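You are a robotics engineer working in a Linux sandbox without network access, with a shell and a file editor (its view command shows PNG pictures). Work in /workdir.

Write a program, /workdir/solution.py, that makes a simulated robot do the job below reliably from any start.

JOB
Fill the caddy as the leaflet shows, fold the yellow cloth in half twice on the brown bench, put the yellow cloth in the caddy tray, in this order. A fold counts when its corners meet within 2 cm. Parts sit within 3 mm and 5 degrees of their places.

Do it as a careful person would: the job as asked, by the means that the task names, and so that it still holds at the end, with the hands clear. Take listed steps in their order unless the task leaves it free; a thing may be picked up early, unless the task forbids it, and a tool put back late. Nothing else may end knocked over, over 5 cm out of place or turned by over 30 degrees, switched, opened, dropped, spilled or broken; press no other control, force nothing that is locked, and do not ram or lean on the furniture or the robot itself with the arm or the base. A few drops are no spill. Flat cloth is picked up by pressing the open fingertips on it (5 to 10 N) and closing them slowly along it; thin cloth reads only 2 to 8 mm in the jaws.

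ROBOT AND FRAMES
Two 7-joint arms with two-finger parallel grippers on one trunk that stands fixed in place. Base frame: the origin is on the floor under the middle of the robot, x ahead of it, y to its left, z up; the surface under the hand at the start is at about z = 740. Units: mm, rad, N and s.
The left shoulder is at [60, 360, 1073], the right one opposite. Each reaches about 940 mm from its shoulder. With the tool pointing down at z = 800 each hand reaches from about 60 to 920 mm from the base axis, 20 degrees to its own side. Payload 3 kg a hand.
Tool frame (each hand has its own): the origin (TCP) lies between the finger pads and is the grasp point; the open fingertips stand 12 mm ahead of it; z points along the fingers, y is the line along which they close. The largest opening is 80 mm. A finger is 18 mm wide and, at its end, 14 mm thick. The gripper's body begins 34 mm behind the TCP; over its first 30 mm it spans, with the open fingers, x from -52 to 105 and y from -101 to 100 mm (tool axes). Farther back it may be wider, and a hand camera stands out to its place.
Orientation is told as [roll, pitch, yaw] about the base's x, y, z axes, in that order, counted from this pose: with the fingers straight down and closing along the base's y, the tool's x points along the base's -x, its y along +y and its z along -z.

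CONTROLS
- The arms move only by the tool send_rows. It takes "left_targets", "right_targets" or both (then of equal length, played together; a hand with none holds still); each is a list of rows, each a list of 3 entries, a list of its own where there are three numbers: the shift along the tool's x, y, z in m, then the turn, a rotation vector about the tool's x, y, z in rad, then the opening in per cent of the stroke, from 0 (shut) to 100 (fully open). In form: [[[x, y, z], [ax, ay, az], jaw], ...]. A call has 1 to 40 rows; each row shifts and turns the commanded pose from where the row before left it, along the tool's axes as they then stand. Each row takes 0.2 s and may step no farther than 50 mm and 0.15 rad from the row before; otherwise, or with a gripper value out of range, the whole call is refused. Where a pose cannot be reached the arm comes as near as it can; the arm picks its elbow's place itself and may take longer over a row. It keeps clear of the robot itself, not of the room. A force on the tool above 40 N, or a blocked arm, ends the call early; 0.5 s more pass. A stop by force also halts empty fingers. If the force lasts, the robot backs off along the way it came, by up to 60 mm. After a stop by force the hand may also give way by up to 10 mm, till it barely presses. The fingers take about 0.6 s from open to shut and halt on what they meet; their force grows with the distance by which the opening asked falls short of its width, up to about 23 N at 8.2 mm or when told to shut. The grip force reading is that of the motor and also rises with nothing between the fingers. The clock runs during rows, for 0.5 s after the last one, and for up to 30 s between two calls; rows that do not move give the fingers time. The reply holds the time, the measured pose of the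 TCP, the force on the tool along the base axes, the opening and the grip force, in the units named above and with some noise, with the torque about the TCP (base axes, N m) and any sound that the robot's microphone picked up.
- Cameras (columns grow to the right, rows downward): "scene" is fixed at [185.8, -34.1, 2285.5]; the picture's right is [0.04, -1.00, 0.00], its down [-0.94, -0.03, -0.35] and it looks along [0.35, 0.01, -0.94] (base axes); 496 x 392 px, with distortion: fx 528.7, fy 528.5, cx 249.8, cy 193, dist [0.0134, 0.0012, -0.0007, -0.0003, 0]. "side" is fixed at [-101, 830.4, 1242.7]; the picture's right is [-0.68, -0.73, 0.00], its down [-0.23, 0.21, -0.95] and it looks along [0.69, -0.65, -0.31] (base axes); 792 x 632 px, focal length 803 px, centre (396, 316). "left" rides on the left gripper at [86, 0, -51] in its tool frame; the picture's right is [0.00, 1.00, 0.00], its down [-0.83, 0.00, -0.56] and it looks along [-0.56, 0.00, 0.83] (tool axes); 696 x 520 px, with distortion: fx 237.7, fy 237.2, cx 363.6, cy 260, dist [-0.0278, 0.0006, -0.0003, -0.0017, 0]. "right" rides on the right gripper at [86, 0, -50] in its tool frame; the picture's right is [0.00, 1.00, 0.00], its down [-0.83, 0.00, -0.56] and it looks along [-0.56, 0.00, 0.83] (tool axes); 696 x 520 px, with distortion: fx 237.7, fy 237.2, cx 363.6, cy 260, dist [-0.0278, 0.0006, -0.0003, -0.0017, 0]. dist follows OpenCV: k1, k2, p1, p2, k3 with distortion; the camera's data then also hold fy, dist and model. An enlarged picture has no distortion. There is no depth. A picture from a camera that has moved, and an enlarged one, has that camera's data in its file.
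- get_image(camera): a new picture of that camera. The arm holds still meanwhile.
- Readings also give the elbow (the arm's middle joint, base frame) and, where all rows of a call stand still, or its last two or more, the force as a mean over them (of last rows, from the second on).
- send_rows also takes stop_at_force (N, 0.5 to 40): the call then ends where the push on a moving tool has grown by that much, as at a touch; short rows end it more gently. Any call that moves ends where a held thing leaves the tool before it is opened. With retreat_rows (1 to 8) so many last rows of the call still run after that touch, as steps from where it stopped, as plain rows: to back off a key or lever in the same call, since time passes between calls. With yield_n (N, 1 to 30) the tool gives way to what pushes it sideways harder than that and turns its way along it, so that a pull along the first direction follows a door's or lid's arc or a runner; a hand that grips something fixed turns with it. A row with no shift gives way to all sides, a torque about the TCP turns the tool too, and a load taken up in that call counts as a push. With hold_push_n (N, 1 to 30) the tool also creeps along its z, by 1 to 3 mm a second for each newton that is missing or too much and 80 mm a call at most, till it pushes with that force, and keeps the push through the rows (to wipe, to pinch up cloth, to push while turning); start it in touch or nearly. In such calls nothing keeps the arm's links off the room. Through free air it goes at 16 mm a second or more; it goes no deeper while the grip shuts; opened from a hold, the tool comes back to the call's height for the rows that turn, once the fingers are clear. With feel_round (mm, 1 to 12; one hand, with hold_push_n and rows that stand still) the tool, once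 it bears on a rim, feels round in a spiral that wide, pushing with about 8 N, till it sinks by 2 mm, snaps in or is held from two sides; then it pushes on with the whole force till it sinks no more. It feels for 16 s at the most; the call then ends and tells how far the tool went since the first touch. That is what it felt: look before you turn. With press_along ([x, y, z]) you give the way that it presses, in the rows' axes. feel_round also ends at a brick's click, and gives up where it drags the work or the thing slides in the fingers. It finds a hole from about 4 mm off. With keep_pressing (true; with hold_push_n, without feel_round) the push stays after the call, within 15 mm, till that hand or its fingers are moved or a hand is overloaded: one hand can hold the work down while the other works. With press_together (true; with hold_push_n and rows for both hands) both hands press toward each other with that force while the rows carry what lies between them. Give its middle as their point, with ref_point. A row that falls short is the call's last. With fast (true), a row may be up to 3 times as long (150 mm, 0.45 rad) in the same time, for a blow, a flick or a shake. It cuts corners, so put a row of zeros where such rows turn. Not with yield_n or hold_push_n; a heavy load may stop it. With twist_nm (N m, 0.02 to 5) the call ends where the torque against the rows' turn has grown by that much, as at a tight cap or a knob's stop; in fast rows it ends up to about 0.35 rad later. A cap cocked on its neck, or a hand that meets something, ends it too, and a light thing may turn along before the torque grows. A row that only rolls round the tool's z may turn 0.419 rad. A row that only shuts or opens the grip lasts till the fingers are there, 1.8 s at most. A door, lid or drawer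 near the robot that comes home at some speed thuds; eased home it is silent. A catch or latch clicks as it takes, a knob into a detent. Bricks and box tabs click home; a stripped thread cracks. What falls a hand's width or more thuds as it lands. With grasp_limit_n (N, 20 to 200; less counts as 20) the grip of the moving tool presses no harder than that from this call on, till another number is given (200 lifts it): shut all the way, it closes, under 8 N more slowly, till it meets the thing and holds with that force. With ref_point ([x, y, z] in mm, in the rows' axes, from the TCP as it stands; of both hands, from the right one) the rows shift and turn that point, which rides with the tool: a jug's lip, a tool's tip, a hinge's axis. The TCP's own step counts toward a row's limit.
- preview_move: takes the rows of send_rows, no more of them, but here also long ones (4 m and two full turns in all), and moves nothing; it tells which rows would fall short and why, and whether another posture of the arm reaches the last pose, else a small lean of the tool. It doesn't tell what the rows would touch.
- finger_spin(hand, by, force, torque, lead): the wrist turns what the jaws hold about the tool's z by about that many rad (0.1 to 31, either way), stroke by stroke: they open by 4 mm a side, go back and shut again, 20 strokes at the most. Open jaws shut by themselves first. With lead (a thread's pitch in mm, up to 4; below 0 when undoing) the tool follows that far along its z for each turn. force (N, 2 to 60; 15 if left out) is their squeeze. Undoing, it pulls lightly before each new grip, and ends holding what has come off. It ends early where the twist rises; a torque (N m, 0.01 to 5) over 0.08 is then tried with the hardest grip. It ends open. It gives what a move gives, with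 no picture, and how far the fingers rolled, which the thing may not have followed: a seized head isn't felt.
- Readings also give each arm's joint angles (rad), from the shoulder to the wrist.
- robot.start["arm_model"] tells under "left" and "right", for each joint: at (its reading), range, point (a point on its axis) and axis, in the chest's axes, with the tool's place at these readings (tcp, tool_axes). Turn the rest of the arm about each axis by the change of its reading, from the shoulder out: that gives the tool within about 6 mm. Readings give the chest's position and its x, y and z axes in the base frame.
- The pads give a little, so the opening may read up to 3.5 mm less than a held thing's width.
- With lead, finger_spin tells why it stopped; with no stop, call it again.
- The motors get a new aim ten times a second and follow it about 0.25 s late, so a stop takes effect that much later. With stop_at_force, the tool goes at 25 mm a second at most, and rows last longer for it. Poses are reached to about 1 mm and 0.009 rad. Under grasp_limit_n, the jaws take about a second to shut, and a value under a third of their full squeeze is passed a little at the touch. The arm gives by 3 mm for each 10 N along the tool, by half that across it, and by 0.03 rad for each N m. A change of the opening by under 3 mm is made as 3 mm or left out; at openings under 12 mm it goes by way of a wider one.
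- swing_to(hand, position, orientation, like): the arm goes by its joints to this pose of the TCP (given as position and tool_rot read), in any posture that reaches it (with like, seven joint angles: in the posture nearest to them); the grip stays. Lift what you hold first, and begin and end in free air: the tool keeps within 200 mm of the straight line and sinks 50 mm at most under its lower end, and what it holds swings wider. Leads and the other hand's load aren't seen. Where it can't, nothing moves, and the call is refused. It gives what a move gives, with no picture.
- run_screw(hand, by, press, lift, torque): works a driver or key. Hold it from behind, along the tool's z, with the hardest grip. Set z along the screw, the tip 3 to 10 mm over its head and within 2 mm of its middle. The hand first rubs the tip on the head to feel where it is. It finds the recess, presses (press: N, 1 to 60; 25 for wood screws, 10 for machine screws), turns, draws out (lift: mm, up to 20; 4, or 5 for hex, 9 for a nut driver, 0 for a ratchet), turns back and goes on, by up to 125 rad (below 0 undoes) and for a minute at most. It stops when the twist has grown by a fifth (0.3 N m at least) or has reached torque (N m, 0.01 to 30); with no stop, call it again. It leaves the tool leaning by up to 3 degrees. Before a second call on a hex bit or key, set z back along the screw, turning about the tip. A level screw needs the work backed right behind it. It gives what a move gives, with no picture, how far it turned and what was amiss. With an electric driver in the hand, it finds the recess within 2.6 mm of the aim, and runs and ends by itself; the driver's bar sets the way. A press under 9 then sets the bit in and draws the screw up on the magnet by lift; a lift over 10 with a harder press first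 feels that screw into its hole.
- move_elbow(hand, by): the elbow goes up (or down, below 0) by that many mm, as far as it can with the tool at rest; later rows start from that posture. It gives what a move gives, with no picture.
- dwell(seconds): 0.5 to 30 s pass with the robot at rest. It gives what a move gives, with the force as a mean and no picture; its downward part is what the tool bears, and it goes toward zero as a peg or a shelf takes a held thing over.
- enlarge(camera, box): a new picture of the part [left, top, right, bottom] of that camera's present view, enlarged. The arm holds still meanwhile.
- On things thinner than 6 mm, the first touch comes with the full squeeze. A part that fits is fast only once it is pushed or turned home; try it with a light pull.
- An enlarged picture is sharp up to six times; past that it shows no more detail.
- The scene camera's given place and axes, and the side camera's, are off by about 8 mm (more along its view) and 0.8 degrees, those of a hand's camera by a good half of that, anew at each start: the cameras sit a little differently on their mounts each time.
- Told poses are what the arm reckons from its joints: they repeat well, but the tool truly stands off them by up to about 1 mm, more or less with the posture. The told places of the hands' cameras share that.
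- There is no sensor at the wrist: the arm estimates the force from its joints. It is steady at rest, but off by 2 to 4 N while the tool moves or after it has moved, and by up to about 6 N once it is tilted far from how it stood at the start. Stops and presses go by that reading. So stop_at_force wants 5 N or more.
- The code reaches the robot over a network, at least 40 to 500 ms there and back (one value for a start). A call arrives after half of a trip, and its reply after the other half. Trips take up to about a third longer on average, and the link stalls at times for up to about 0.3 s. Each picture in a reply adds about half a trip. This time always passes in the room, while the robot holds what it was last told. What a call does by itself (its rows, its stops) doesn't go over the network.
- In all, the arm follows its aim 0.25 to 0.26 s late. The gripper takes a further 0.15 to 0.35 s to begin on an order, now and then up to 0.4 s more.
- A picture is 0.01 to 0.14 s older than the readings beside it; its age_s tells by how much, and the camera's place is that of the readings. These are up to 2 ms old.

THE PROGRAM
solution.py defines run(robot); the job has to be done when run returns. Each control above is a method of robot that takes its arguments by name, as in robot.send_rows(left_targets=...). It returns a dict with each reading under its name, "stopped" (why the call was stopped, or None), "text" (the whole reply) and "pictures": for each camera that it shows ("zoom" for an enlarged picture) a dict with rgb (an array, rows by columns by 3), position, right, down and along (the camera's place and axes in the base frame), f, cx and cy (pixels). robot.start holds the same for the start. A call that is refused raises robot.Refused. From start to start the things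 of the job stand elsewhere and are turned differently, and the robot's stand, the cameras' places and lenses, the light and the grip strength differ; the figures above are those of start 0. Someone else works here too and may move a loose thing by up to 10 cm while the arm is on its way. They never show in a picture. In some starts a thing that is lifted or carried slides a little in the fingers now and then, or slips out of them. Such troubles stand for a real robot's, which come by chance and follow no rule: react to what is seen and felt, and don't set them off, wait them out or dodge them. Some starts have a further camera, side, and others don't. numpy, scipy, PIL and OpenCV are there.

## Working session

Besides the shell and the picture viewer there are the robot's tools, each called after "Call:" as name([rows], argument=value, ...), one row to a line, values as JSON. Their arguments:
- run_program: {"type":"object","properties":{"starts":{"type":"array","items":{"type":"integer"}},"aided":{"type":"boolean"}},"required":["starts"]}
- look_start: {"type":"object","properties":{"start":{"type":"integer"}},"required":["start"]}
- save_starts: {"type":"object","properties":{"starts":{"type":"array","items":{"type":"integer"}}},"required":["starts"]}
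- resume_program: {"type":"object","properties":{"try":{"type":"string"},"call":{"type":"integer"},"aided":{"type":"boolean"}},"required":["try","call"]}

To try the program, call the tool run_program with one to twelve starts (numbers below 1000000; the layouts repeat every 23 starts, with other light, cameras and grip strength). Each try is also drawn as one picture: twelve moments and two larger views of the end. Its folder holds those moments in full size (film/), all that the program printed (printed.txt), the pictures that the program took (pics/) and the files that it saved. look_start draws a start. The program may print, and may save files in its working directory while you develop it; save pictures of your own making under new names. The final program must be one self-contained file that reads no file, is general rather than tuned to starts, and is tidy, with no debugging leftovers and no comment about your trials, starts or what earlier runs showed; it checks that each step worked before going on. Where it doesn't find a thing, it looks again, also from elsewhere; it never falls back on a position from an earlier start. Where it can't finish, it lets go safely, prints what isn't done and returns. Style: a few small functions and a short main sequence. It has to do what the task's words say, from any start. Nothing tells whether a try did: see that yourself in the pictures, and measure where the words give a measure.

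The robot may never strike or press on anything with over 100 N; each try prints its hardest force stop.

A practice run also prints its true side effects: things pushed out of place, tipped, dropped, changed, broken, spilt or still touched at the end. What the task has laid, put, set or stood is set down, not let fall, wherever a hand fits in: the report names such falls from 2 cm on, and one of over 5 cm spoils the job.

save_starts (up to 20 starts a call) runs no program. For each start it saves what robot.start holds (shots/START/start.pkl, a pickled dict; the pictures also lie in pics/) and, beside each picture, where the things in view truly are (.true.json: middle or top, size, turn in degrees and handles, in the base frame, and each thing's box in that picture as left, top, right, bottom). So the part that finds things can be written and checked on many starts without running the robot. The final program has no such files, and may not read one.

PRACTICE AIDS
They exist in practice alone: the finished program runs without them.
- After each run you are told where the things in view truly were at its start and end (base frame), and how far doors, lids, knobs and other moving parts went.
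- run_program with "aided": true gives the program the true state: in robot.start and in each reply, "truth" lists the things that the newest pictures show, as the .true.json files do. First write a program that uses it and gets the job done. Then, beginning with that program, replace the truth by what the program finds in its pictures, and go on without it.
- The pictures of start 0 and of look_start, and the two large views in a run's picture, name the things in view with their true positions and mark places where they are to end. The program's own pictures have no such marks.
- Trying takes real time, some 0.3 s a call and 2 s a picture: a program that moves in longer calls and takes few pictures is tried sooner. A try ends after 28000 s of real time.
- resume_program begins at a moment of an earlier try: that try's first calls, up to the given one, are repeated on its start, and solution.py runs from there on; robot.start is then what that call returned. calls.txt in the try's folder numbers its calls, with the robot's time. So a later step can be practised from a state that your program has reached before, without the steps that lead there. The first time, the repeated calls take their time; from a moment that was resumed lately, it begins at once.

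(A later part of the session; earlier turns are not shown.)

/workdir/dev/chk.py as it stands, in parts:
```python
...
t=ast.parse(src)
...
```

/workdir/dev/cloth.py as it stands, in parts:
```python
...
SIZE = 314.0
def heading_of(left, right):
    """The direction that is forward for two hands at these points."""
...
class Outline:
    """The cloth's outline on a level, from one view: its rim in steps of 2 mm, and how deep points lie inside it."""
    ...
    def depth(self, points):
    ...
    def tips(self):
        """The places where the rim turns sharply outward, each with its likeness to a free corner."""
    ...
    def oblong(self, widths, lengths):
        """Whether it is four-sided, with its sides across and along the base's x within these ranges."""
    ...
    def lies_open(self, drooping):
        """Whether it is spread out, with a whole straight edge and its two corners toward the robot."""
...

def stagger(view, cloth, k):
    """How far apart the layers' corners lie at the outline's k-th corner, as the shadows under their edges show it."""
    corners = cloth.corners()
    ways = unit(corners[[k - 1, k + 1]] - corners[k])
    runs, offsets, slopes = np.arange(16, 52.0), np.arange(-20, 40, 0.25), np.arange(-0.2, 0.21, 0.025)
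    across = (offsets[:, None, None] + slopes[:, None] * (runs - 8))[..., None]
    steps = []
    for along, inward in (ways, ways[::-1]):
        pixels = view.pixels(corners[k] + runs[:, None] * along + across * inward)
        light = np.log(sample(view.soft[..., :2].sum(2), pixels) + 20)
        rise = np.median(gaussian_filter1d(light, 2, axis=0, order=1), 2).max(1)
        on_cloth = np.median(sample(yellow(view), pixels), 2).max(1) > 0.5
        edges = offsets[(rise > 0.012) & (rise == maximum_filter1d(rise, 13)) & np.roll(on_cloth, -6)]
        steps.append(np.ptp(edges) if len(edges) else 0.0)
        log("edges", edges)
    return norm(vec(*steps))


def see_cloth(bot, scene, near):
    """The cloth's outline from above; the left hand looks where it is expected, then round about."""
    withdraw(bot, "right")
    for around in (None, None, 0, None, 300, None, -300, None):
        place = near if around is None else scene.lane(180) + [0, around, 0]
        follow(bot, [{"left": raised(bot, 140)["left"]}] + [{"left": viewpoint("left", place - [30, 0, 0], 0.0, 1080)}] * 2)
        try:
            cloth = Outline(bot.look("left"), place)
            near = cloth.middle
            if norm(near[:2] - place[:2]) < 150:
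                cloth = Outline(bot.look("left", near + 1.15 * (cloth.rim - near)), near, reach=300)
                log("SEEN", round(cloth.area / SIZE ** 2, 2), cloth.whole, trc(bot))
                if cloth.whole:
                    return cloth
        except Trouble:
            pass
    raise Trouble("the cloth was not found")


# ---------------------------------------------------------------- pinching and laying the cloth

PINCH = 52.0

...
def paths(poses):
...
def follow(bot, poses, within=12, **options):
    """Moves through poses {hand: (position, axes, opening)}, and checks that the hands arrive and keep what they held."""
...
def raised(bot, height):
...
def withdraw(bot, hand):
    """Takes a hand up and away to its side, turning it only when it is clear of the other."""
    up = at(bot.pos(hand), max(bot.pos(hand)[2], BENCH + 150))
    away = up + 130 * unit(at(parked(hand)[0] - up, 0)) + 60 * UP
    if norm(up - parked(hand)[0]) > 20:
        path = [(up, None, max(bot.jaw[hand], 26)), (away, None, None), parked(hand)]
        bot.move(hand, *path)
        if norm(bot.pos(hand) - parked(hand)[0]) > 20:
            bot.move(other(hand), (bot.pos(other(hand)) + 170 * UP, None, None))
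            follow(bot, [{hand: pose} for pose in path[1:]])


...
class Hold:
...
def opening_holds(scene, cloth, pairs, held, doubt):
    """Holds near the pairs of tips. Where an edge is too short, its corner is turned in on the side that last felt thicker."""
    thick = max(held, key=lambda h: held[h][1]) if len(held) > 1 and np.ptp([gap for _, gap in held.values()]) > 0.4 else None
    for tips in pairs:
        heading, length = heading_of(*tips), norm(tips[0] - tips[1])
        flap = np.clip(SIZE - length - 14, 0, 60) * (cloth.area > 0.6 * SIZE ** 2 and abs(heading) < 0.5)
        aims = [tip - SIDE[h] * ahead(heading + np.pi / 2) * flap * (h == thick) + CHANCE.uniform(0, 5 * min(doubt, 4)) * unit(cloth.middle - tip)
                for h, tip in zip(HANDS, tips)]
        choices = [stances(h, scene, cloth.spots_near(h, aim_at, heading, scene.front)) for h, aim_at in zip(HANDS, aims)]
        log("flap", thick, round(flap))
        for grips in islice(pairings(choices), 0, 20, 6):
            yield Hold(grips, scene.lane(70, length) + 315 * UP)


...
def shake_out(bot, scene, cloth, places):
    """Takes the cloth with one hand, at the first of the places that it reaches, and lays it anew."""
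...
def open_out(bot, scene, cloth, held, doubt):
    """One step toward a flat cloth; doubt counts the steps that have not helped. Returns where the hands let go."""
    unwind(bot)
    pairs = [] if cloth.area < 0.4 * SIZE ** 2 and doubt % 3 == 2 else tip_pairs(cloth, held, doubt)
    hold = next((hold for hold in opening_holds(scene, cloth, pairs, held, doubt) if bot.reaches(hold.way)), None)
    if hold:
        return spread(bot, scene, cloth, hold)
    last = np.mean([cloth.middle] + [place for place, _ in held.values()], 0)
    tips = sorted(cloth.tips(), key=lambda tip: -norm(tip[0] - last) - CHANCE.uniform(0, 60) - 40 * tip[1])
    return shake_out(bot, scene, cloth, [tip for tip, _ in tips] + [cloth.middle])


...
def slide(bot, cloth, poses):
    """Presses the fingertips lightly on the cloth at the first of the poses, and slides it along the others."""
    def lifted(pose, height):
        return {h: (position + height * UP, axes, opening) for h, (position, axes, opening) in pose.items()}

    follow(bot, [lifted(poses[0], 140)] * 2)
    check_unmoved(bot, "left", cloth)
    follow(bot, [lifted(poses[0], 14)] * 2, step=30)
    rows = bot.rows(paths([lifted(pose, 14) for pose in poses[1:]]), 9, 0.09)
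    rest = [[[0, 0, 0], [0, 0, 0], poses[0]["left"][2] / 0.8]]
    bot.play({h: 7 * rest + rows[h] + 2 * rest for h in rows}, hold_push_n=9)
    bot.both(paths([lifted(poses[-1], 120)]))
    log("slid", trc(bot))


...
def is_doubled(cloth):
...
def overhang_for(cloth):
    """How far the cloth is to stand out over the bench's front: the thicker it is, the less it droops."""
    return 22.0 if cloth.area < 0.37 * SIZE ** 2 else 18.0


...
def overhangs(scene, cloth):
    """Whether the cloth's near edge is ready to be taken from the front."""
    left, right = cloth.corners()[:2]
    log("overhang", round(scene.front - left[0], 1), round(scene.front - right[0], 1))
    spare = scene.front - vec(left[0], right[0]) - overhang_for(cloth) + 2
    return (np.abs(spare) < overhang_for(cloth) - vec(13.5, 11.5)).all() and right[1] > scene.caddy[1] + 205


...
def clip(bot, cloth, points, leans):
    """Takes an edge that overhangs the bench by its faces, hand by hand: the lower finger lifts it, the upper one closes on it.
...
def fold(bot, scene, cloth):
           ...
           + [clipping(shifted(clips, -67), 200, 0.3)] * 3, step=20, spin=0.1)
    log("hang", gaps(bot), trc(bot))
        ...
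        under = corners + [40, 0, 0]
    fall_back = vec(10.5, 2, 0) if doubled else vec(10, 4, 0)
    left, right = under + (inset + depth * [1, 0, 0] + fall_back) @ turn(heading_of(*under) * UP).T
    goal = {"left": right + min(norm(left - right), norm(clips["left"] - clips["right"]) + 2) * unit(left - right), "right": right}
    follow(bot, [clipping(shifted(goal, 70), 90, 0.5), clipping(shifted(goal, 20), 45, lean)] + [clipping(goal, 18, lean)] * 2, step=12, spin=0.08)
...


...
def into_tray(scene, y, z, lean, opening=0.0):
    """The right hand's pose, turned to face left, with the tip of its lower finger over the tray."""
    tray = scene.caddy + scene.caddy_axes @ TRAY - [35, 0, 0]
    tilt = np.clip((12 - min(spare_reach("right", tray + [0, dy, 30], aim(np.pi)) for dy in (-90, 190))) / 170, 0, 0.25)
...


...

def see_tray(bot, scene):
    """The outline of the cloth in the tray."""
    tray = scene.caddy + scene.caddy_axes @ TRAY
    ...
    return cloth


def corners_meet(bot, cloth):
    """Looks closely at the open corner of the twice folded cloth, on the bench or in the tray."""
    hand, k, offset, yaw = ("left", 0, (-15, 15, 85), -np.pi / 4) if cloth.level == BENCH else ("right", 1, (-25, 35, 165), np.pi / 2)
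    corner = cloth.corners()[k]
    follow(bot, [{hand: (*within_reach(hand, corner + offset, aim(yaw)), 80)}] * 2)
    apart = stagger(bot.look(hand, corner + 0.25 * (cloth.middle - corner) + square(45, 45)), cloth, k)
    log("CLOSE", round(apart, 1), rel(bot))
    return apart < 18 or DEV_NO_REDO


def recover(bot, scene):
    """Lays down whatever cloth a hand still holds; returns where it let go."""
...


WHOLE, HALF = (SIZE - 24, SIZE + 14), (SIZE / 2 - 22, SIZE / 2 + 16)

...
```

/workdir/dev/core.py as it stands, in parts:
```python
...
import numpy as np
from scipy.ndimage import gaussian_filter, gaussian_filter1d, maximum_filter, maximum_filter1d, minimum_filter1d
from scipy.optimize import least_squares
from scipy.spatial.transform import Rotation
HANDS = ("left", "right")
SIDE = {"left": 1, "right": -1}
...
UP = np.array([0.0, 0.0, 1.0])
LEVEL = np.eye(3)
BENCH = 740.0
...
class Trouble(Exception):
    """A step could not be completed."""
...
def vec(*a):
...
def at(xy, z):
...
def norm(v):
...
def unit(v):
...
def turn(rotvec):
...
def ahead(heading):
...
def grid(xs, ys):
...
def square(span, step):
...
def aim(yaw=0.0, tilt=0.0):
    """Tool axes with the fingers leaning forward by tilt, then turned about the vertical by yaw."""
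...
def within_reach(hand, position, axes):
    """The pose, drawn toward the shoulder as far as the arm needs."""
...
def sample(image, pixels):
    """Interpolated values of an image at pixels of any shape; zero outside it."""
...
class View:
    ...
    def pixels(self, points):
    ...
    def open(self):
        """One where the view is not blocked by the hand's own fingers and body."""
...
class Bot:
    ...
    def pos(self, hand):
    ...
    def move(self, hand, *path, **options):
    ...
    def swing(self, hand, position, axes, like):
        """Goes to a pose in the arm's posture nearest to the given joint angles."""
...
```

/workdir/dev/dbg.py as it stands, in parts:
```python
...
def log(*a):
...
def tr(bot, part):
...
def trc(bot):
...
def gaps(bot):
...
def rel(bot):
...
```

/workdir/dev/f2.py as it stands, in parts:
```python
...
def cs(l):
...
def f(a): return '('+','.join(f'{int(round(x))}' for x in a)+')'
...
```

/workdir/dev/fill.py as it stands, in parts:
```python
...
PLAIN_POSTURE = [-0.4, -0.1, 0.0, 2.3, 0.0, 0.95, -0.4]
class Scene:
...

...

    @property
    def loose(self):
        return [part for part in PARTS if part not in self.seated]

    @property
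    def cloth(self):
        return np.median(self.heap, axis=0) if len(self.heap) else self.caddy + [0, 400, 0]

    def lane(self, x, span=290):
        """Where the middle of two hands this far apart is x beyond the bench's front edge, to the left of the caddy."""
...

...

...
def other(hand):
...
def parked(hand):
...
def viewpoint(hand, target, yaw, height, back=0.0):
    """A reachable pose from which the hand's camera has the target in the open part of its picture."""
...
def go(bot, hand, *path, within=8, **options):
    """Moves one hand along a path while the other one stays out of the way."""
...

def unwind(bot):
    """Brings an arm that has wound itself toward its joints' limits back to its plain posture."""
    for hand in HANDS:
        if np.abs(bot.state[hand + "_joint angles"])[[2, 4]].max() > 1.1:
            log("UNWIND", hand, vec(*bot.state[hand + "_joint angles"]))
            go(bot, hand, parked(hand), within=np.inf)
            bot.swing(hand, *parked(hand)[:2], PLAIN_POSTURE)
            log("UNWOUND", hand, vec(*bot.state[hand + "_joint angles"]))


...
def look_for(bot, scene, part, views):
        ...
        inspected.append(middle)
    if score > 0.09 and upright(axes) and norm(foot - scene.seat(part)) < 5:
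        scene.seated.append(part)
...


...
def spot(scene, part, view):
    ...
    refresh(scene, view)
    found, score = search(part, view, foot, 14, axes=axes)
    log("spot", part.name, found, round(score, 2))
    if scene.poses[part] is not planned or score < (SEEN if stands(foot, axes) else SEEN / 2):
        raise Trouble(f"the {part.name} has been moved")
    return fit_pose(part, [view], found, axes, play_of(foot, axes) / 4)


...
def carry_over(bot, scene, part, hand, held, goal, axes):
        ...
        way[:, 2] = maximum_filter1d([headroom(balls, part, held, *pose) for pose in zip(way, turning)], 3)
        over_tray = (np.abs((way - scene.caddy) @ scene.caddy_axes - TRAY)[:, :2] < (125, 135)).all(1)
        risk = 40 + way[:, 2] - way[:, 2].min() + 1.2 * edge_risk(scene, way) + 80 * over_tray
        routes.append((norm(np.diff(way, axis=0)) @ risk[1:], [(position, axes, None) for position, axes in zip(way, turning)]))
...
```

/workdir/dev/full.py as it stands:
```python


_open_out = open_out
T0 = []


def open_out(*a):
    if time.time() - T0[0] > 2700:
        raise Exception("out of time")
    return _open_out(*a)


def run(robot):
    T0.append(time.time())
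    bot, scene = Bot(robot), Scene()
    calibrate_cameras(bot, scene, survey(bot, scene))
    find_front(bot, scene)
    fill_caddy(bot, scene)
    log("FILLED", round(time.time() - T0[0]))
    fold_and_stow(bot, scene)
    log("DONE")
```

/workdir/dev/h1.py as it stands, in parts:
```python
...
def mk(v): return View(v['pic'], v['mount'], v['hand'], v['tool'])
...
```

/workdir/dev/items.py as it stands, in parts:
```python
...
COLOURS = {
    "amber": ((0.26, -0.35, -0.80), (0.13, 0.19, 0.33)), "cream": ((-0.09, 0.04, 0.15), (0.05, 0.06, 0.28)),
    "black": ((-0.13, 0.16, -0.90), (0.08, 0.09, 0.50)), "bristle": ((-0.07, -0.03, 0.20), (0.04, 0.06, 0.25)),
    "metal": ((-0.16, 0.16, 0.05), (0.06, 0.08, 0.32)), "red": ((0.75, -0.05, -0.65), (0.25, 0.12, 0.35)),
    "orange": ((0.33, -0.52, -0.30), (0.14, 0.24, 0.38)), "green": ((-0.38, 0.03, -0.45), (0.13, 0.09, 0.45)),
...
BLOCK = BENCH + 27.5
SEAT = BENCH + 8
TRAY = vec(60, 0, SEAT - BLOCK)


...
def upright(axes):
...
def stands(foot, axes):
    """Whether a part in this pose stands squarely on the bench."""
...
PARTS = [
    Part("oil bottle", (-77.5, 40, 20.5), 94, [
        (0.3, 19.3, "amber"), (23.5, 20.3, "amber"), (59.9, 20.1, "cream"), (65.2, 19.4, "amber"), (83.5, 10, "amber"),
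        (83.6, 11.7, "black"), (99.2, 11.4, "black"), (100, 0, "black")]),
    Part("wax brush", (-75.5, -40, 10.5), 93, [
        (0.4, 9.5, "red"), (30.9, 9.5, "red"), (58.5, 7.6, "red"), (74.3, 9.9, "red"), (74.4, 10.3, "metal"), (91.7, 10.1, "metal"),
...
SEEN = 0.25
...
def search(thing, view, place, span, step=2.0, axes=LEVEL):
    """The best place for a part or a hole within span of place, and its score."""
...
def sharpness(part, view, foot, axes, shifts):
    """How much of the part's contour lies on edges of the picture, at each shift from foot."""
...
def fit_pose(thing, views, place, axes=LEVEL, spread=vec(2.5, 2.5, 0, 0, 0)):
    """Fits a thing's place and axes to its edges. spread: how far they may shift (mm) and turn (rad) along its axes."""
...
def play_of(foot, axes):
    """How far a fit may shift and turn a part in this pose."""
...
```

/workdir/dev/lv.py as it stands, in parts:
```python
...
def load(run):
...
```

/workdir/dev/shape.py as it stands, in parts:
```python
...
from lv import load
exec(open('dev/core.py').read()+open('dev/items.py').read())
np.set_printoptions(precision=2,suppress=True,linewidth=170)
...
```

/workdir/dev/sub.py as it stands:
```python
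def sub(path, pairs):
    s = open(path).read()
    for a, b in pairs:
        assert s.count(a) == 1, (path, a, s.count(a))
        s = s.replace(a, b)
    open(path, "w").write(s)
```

View /workdir/dev/m.png

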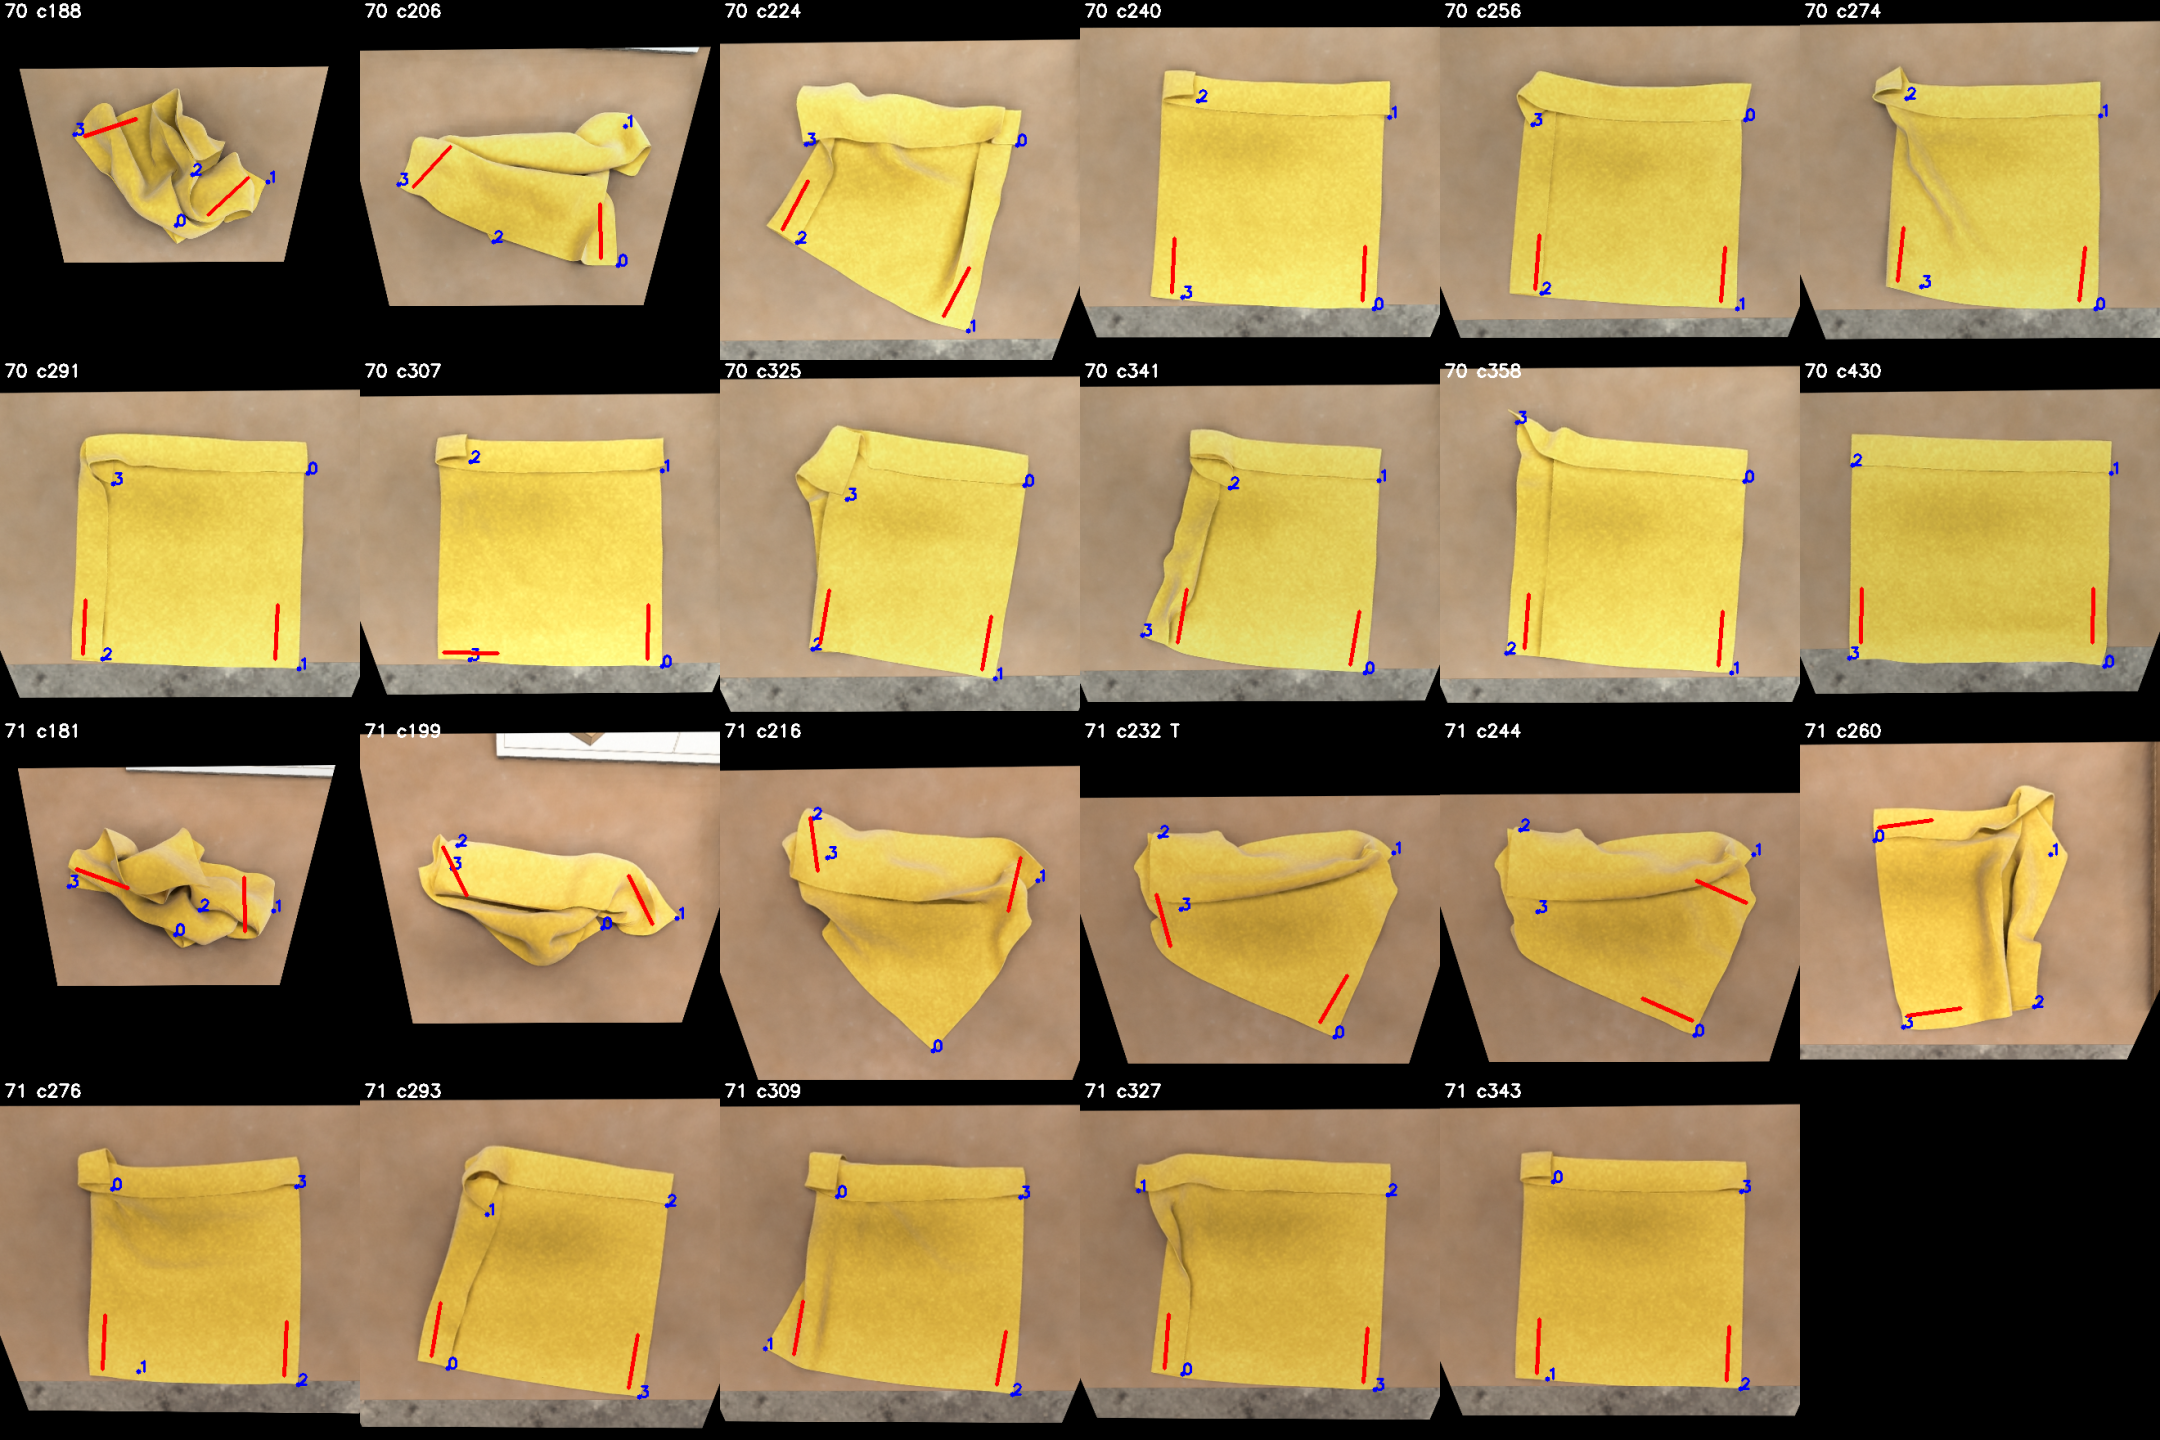

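```bash
cd /workdir/dev; cat > h6.py <<'E'
import sys,glob,re,ast
import numpy as np
exec(open('f2.py').read().split('for r in sorted')[0])
rows=[]
for r in sorted(glob.glob('/workdir/runs/0[56]*')):
    try: L=open(r+'/log.txt').read().split('\n')
    except: continue
    S=[i for i,l in enumerate(L) if ' STATE ' in l]
    for i,j in zip(S,S[1:]):
        if 'open_out' not in L[i] and ' open' not in L[i]: continue
        blk=L[i:j]; g=lambda k:next((m for m in blk if f'] {k} ' in m),'')
        op=next((m for m in L[max(0,i-3):i] if '] open ' in m),'')
        if not op or not g('AT') or not g('stretched'): continue
        length=float(op.split()[3]); area=float(op.split()[-1])
        if area<0.6 or not 235<length<303: continue
        A=np.array(g('AT').split('AT')[1].split(),float).reshape(-1,4)
        if len(A)<2: continue
        c=cs(L[i]); 
        if c is None: continue
        u=(A[0,:2]-A[1,:2]); u/=np.linalg.norm(u)
        if abs(u[1])<0.85: continue
        k=[np.argmin(np.linalg.norm(c[:,:2]-a[:2],axis=1)) for a in A]
        off=[(c[k[0],:2]-A[0,:2])@u, -(c[k[1],:2]-A[1,:2])@u]
        nxt=next((m for m in L[j-3:j] if '] open ' in m),'')
        print(r[-11:],re.search(r' c(\d+)',L[i]).group(1),'len',length,g('flap').split(']')[1],'corner outward of grip',f(off),'z',c[k,2],'gaps',re.search(r'\[[\d., ]+\]',g('stretched').split('stretched')[1]).group(0),'span',g('stretched').split()[3],'->',nxt.split()[3] if nxt else '', 'OPEN' if 'open_out' not in L[j] else '')
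E
python h6.py
```

```text
Traceback (most recent call last):
  File "/workdir/dev/h6.py", line 14, in <module>
    length=float(op.split()[3]); area=float(op.split()[-1])
ValueError: could not convert string to float: "{'left':"
```

```bash
cd /workdir/dev; sed -i "s#runs/0\[56\]\*#runs/06[037]*#; s/if not op or not g('AT')/if not op or '{' in op or not g('flap') or not g('AT')/" h6.py; python h6.py
```

```text
Traceback (most recent call last):
  File "/workdir/dev/h6.py", line 14, in <module>
    length=float(op.split()[3]); area=float(op.split()[-1])
ValueError: could not convert string to float: '[2.0,'
```

```bash
cd /workdir/dev; sed -i "s/op=next((m for m in L\[max(0,i-3):i\] if '\] open ' in m),'')/op=next((m for m in L[max(0,i-3):i] if m.split()[2]=='open'),'')/; s/nxt=next((m for m in L\[j-3:j\] if '\] open ' in m),'')/nxt=next((m for m in L[j-3:j] if m.split()[2]=='open'),'')/" h6.py; python h6.py
```

```text
063_start56 100 len 273.0  flap right 27 corner outward of grip (7,5) z [741 743] gaps [2.4, 1.7] span 268 -> 319 OPEN
063_start57 108 len 258.0  flap left 43 corner outward of grip (-7,17) z [743 741] gaps [2.2, 2.4] span 244 -> 316 OPEN
063_start58 98 len 254.0  flap None 45 corner outward of grip (16,-36) z [741 741] gaps [2.6, 2.5] span 212 -> 314 OPEN
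063_start61 83 len 237.0  flap None 60 corner outward of grip (-2,13) z [754 741] gaps [2.4, 2.7] span 294 -> 317 OPEN
067_start70 224 len 273.0  flap None 25 corner outward of grip (-23,35) z [744 741] gaps [5.1, 2.5] span 240 -> 273 
067_start70 240 len 273.0  flap left 27 corner outward of grip (-13,14) z [741 743] gaps [3.0, 2.8] span 231 -> 276 
067_start70 256 len 276.0  flap left 24 corner outward of grip (-7,20) z [743 741] gaps [2.5, 2.5] span 243 -> 254 
067_start70 274 len 254.0  flap None 45 corner outward of grip (-29,20) z [741 741] gaps [2.3, 3.0] span 225 -> 276 
067_start70 291 len 276.0  flap right 24 corner outward of grip (-23,28) z [743 741] gaps [6.0, 2.5] span 236 -> 272 
067_start70 307 len 272.0  flap left 28 corner outward of grip (2,12) z [741 741] gaps [2.5, 2.3] span 209 -> 225 
067_start70 341 len 274.0  flap left 26 corner outward of grip (46,17) z [741 741] gaps [3.0, 2.8] span 213 -> 274 
067_start70 358 len 274.0  flap left 26 corner outward of grip (21,17) z [742 741] gaps [2.5, 2.8] span 273 -> 313 OPEN
067_start71 276 len 252.0  flap None 48 corner outward of grip (-43,17) z [741 741] gaps [2.2, 2.6] span 216 -> 273 
067_start71 293 len 273.0  flap None 26 corner outward of grip (-21,14) z [742 741] gaps [3.2, 2.6] span 241 -> 305 
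067_start71 327 len 274.0  flap None 26 corner outward of grip (-22,14) z [743 741] gaps [4.8, 2.6] span 239 -> 273 
067_start71 343 len 273.0  flap left 26 corner outward of grip (-13,17) z [742 741] gaps [2.2, 2.6] span 227 -> 313 OPEN
067_start73 432 len 274.0  flap right 26 corner outward of grip (20,-3) z [741 741] gaps [2.5, 2.3] span 222 -> 309 OPEN
067_start79 250 len 271.0  flap left 29 corner outward of grip (1,12) z [746 741] gaps [2.3, 2.3] span 196 -> 315 OPEN
```

```bash
cd /workdir/dev; cp cloth.py cloth_067.py; cp fill.py fill_067.py; python - <<'E'
from sub import sub
sub("core.py", [("maximum_filter1d, minimum_filter1d\n", "maximum_filter1d, minimum_filter1d, uniform_filter1d\n")])
sub("items.py", [
('"cream": ((-0.09, 0.04, 0.15), (0.05, 0.06, 0.28))', '"cream": ((-0.10, 0.05, 0.12), (0.05, 0.06, 0.30))'),
('"bristle": ((-0.07, -0.03, 0.20), (0.04, 0.06, 0.25))', '"bristle": ((-0.06, -0.04, 0.08), (0.04, 0.055, 0.32))'),
('"red": ((0.75, -0.05, -0.65), (0.25, 0.12, 0.35))', '"red": ((0.75, -0.05, -0.75), (0.25, 0.12, 0.40))'),
])
sub("fill.py", [
('''def unwind(bot):
    """Brings an arm that has wound itself toward its joints' limits back to its plain posture."""
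    for hand in HANDS:
        if np.abs(bot.state[hand + "_joint angles"])[[2, 4]].max() > 1.1:
            log("UNWIND", hand, vec(*bot.state[hand + "_joint angles"]))
            go(bot, hand, parked(hand), within=np.inf)
            bot.swing(hand, *parked(hand)[:2], PLAIN_POSTURE)
            log("UNWOUND", hand, vec(*bot.state[hand + "_joint angles"]))
''', '''def unwind(bot, hands=HANDS):
    """Brings arms that have wound themselves toward their joints' limits back to their plain posture."""
    for hand in hands:
        if np.abs(bot.state[hand + "_joint angles"])[[2, 4]].max() > 1.1:
            log("UNWIND", hand, vec(*bot.state[hand + "_joint angles"]))
            if norm(bot.pos(hand) - parked(hand)[0]) > 80:
                bot.move(hand, parked(hand))
            bot.swing(hand, *parked(hand)[:2], PLAIN_POSTURE)
            log("UNWOUND", hand, vec(*bot.state[hand + "_joint angles"]))
'''),
('''    if score > 0.09 and upright(axes)''', '''    if score > 0.05 and upright(axes)'''),
('''    found, score = search(part, view, foot, 14, axes=axes)
    log("spot", part.name, found, round(score, 2))
    if scene.poses[part] is not planned or score < (SEEN if stands(foot, axes) else SEEN / 2):
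        raise Trouble(f"the {part.name} has been moved")
    return fit_pose(part, [view], found, axes, play_of(foot, axes) / 4)
''', '''    shifts = square(14, 1)
    scores = part.scores(view, foot, shifts, axes) * sharpness(part, view, foot, axes, shifts) ** 2
    log("spot", part.name, foot + shifts[scores.argmax()], round(scores.max(), 3), tr(bot, part))
    if scene.poses[part] is not planned or scores.max() < 0.02:
        raise Trouble(f"the {part.name} has been moved")
    return fit_pose(part, [view], foot + shifts[scores.argmax()], axes, play_of(foot, axes) / 4)
'''),
])
s = open("cloth.py").read()
a, b = s.index("def stagger("), s.index("# ---------------------------------------------------------------- pinching")
s = s[:a] + '''def stagger(view, cloth, k):
    """How far apart the layers' corners lie that a close view shows at the outline's k-th corner."""
    corners, steps = cloth.corners(), np.arange(-22, 42, 0.25)
    ways = unit(corners[[k - 1, k + 1]] - corners[k])
    points = corners[k] + (grid(steps, steps)[:, :2] @ ways).reshape(len(steps), -1, 3)
    light = np.log(sample(view.soft, view.pixels(points)) + 30)
    slopes = [norm(gaussian_filter(light, (1.3, 1.3, 0), order=order)) for order in ((0, 1, 0), (1, 0, 0))]
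    edges = [uniform_filter1d(maximum_filter1d(slopes[i] - slopes[1 - i], 3, axis=1 - i), 12, axis=i, origin=-6) for i in (0, 1)]
    meeting = np.minimum(*edges) * (cloth.depth(points + 5 * ways.sum(0)) > 0)
    found = points[(meeting > 0.02) & (meeting == maximum_filter(meeting, 13))]
    return norm(found[:, None] - found).max(initial=0)


def see_cloth(bot, scene, near):
    """The cloth's outline from above; the left hand looks where it is expected, then round about."""
    withdraw(bot, "right")
    for around in (None, None, 0, None, 300, None, -300, None):
        place = near if around is None else scene.lane(180) + [0, around, 0]
        try:
            follow(bot, [{"left": raised(bot, 140)["left"]}] + [{"left": viewpoint("left", place - [30, 0, 0], 0.0, 1080)}] * 2, within=40)
            cloth = Outline(bot.look("left"), place)
            near = cloth.middle
            if norm(near[:2] - place[:2]) < 150:
                cloth = Outline(bot.look("left", near + 1.15 * (cloth.rim - near)), near, reach=300)
                log("SEEN", round(cloth.area / SIZE ** 2, 2), cloth.whole, trc(bot))
                if cloth.whole:
                    return cloth
        except Trouble:
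            unwind(bot)
    raise Trouble("the cloth was not found")


def see_tray(bot, scene):
    """The outline of the cloth in the tray, if it is there."""
    tray = scene.tray
    look = viewpoint("right", tray + [20, 0, 0], np.pi, 1000, 60)
    withdraw(bot, "left")
    follow(bot, [{"right": raised(bot, 190)["right"]}] + [{"right": look}] * 2, within=np.inf)
    try:
        cloth = Outline(bot.look("right", tray + square(130, 130)), tray, SEAT + 4, 200)
    except Trouble:
        return None
    log("TRAY", round(cloth.area / SIZE ** 2, 3), np.abs((cloth.rim - tray) @ scene.caddy_axes).max(0)[:2], rel(bot))
    return cloth if scene.over_tray(cloth.middle) else None


''' + s[b:]
a, b = s.index('def see_tray(bot, scene):\n    """The outline of the cloth in the tray."""'), s.index("def recover(")
s = s[:a] + '''def corners_meet(bot, cloth):
    """Looks closely at the open corner of the twice folded cloth, on the bench or in the tray."""
    hand, k, offset, yaw = ("left", 0, (30, -30, 140), -np.pi / 4) if cloth.level == BENCH else ("right", 1, (-25, 35, 165), np.pi / 2)
    corner = cloth.corners()[k]
    follow(bot, [{hand: (*within_reach(hand, corner + offset, aim(yaw)), 80)}] * 2, within=np.inf)
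    apart = stagger(bot.look(hand, corner + 0.15 * (cloth.middle - corner) + square(45, 45)), cloth, k)
    log("CLOSE", round(apart, 1), rel(bot))
    return apart < 17.5


''' + s[b:]
a = s.index("WHOLE, HALF =")
s = s[:a] + '''WHOLE, HALF = (SIZE - 24, SIZE + 24), (SIZE / 2 - 24, SIZE / 2 + 18)


def is_stowed(bot, scene, cloth):
    """Whether the cloth lies inside the tray, still folded."""
    return scene.over_tray(cloth.rim).all() and 0.18 < cloth.area / SIZE ** 2 < 0.31 and corners_meet(bot, cloth)


def next_step(bot, scene, cloth, folds, tries):
    """What is to be done next with a cloth that has got so many folds; it is opened out unless it looks as they should leave it."""
    if cloth.level > BENCH:
        return None if folds == 2 and is_stowed(bot, scene, cloth) else open_out
    if tries > 5:
        return open_out
    if folds == 1 and cloth.oblong(WHOLE, HALF):
        return turn_round
    if folds == 0 and cloth.lies_open(drooping=tries > 0) or folds == 1 and cloth.oblong(HALF, WHOLE):
        return fold if tries > 0 and overhangs(scene, cloth) else slide_out
    if folds == 2 and cloth.oblong(HALF, HALF) and (tries > 0 or corners_meet(bot, cloth)):
        return stow if overhangs(scene, cloth) else slide_out
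    return open_out


def fold_and_stow(bot, scene):
    """Opens the cloth out, folds it twice and puts it in the tray; looks after each step, and starts over where one has failed."""
    folds, tries, near, held, best, doubt, in_tray = DEV_FOLDS, 0, scene.cloth, {}, 0, 0, False
    for _ in range(STEPS):
        cloth, near = in_tray and see_tray(bot, scene) or see_cloth(bot, scene, near), scene.lane(160)
        try:
            step = next_step(bot, scene, cloth, folds, tries)
            log("STATE", folds, step and step.__name__, tries, doubt, rel(bot))
            tries, in_tray = tries + 1, step == stow or cloth.level > BENCH
            if step is None:
                return
            if step == open_out:
                folds, tries = 0, 0
                best, doubt = (cloth.area, 0) if cloth.area > 1.06 * best else (0.95 * best, doubt + 1)
                held = open_out(bot, scene, cloth, held, doubt)
            else:
                near = step(bot, scene, cloth)
            if step == fold:
                folds, tries, held, best = folds + 1, 0, {}, 0
        except Trouble as trouble:
            log("TROUBLE", trouble, gaps(bot), trc(bot))
            held = recover(bot, scene) or held
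    raise Trouble("the cloth is not folded")


STEPS = 60
DEV_FOLDS = None
'''
open("cloth.py", "w").write(s)
sub("cloth.py", [
('''        if norm(bot.pos(hand) - parked(hand)[0]) > 20:
            bot.move(other(hand), (bot.pos(other(hand)) + 170 * UP, None, None))
            follow(bot, [{hand: pose} for pose in path[1:]])
''', '''        if norm(bot.pos(hand) - parked(hand)[0]) > 100:
            bot.move(other(hand), (bot.pos(other(hand)) + 170 * UP, None, None))
            bot.move(hand, *path[1:])
        unwind(bot, [hand])
'''),
('''    """Holds near the pairs of tips. Where an edge is too short, its corner is turned in on the side that last felt thicker."""
    thick = max(held, key=lambda h: held[h][1]) if len(held) > 1 and np.ptp([gap for _, gap in held.values()]) > 0.4 else None
''', '''    """Holds near the pairs of tips. Where an edge is too short, a hem is turned in: the hand that last felt more cloth grips beside it."""
    thick = [h for h in held if held[h][1] > max(gap for _, gap in held.values()) - 0.5]
'''),
('''        flap = np.clip(SIZE - length - 14, 0, 60) * (cloth.area > 0.6 * SIZE ** 2 and abs(heading) < 0.5)
        aims = [tip - SIDE[h] * ahead(heading + np.pi / 2) * flap * (h == thick) + ''',
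 '''        hem = np.clip(min(SIZE - length - 3, (length - 185) / max(len(thick), 1)), 0, 60) * (cloth.area > 0.6 * SIZE ** 2 and abs(heading) < 0.6)
        aims = [tip - SIDE[h] * ahead(heading + np.pi / 2) * hem * (h in thick) + '''),
('log("flap", thick, round(flap))', 'log("flap", "".join(h[0] for h in thick), round(hem))'),
('''    unwind(bot)
    pairs = []''', '''    if cloth.level > BENCH:
        return shake_out(bot, scene, cloth, [cloth.middle])
    unwind(bot)
    pairs = []'''),
('''[lifted(poses[0], 14)] * 2, step=30)
    rows = bot.rows(paths([lifted(pose, 14) for pose in poses[1:]]), 9, 0.09)''', '''[lifted(poses[0], 11)] * 2, step=30)
    rows = bot.rows(paths([lifted(pose, 11) for pose in poses[1:]]), 9, 0.09)'''),
('7 * rest + rows[h] + 2 * rest', '12 * rest + rows[h] + 2 * rest'),
('''    return 22.0 if cloth.area < 0.37 * SIZE ** 2 else 18.0''', '''    return np.interp(cloth.area / SIZE ** 2, (0.3, 0.45, 0.55, 0.7), (22, 18, 18, 17))'''),
('''    spare = scene.front - vec(left[0], right[0]) - overhang_for(cloth) + 2
    return (np.abs(spare) < overhang_for(cloth) - vec(13.5, 11.5)).all() and right[1] > scene.caddy[1] + 205
''', '''    least = 10 if is_doubled(cloth) else -3
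    return all(least < scene.front - x < overhang_for(cloth) + 7 for x in (left[0], right[0])) and right[1] > scene.caddy[1] + 205
'''),
('''    """Whether the cloth's near edge is ready to be taken from the front."""''',
 '''    """Whether the cloth's near edge is ready to be taken from the front; a single layer droops, and shows less of its overhang."""'''),
('''    fall_back = vec(10.5, 2, 0) if doubled else vec(10, 4, 0)
    left, right = under + (inset + depth * [1, 0, 0] + fall_back) @ turn(heading_of(*under) * UP).T
''', '''    fall_back = vec(20, 0.5, 0) if doubled else vec(23.5, 3, 0)
    left, right = under + (inset + fall_back) @ turn(heading_of(*under) * UP).T
'''),
('''    tray = scene.caddy + scene.caddy_axes @ TRAY - [35, 0, 0]''', '''    tray = scene.tray - [35, 0, 0]'''),
])
sub("fill.py", [
('''    def lane(self, x, span=290):''', '''    @property
    def tray(self):
        return self.caddy + self.caddy_axes @ vec(60, 0, SEAT - BLOCK)

    def over_tray(self, points, margin=0):
        return (np.abs((points - self.tray) @ self.caddy_axes)[..., :2] < vec(102, 117) + margin).all(-1)

    def lane(self, x, span=290):'''),
('''        over_tray = (np.abs((way - scene.caddy) @ scene.caddy_axes - TRAY)[:, :2] < (125, 135)).all(1)
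''', ''),
('80 * over_tray', '80 * scene.over_tray(way, 20)'),
])
sub("items.py", [('TRAY = vec(60, 0, SEAT - BLOCK)\n', '')])
sub("full.py", [("> 2700", "> 2400")])
E
cd ..; sh dev/b.sh core items fill cloth full dbg; python dev/chk.py; cd dev; cat > h7.py <<'E'
from h1 import *
import glob,os,re,solution
solution.log=lambda *a:None
# spot scores at the true place, and 25 / 45 mm off
out={p.name:[] for p in PARTS}
for r in sorted(glob.glob('/workdir/runs/067*')):
    run=os.path.basename(r); V={v['call']:v for v in load(run)}; seen=set()
    for c,name in re.findall(r' c(\d+)\] spot ([a-z -]+) \[',open(r+'/log.txt').read()):
        v=V[int(c)]; part=[p for p in PARTS if p.name==name][0]; t=[t for t in v['truth'] if t['name'].endswith(name.split()[-1])]
        if not t or t[0]['tilt']>1 or (name,tuple(t[0]['centre'])) in seen: continue
        seen.add((name,tuple(t[0]['centre'])))
        foot=at(t[0]['centre'],740); view=mk(v); shifts=square(14,1); res=[]
        for off in ((3,-2,0),(0,40,0),(-40,0,0)):
            sc=part.scores(view,foot+off,shifts)*sharpness(part,view,foot+off,LEVEL,shifts)**2
            res.append(sc.max()); 
            if len(res)==1: err=norm(off+shifts[sc.argmax()])
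        out[name].append(res+[err])
for n,o in out.items(): o=np.array(o); print(n,len(o),'true',np.sort(o[:,0])[:4],'off',np.sort(o[:,1:3].ravel())[-4:],'err',np.sort(o[:,3])[-3:])
E
python h7.py
```

```text
2000 solution.py
undefined set()
unused {'on_level'}
oil bottle 17 true [0.54 0.57 0.57 0.59] off [0.   0.01 0.01 0.02] err [2.   2.24 2.83]
wax brush 20 true [0.21 0.23 0.24 0.24] off [0.01 0.01 0.01 0.01] err [2.   2.24 3.61]
touch-up pen 16 true [0.47 0.49 0.49 0.5 ] off [0.02 0.02 0.02 0.04] err [1.41 1.41 2.24]
wax tin 13 true [0.59 0.6  0.6  0.61] off [0.03 0.04 0.04 0.04] err [1.   1.41 2.  ]
filler stick 17 true [0.61 0.62 0.63 0.63] off [0.02 0.03 0.03 0.04] err [1.41 2.24 2.24]
graphite puffer 15 true [0.37 0.4  0.42 0.43] off [0.02 0.03 0.03 0.03] err [2.   2.   2.83]
```

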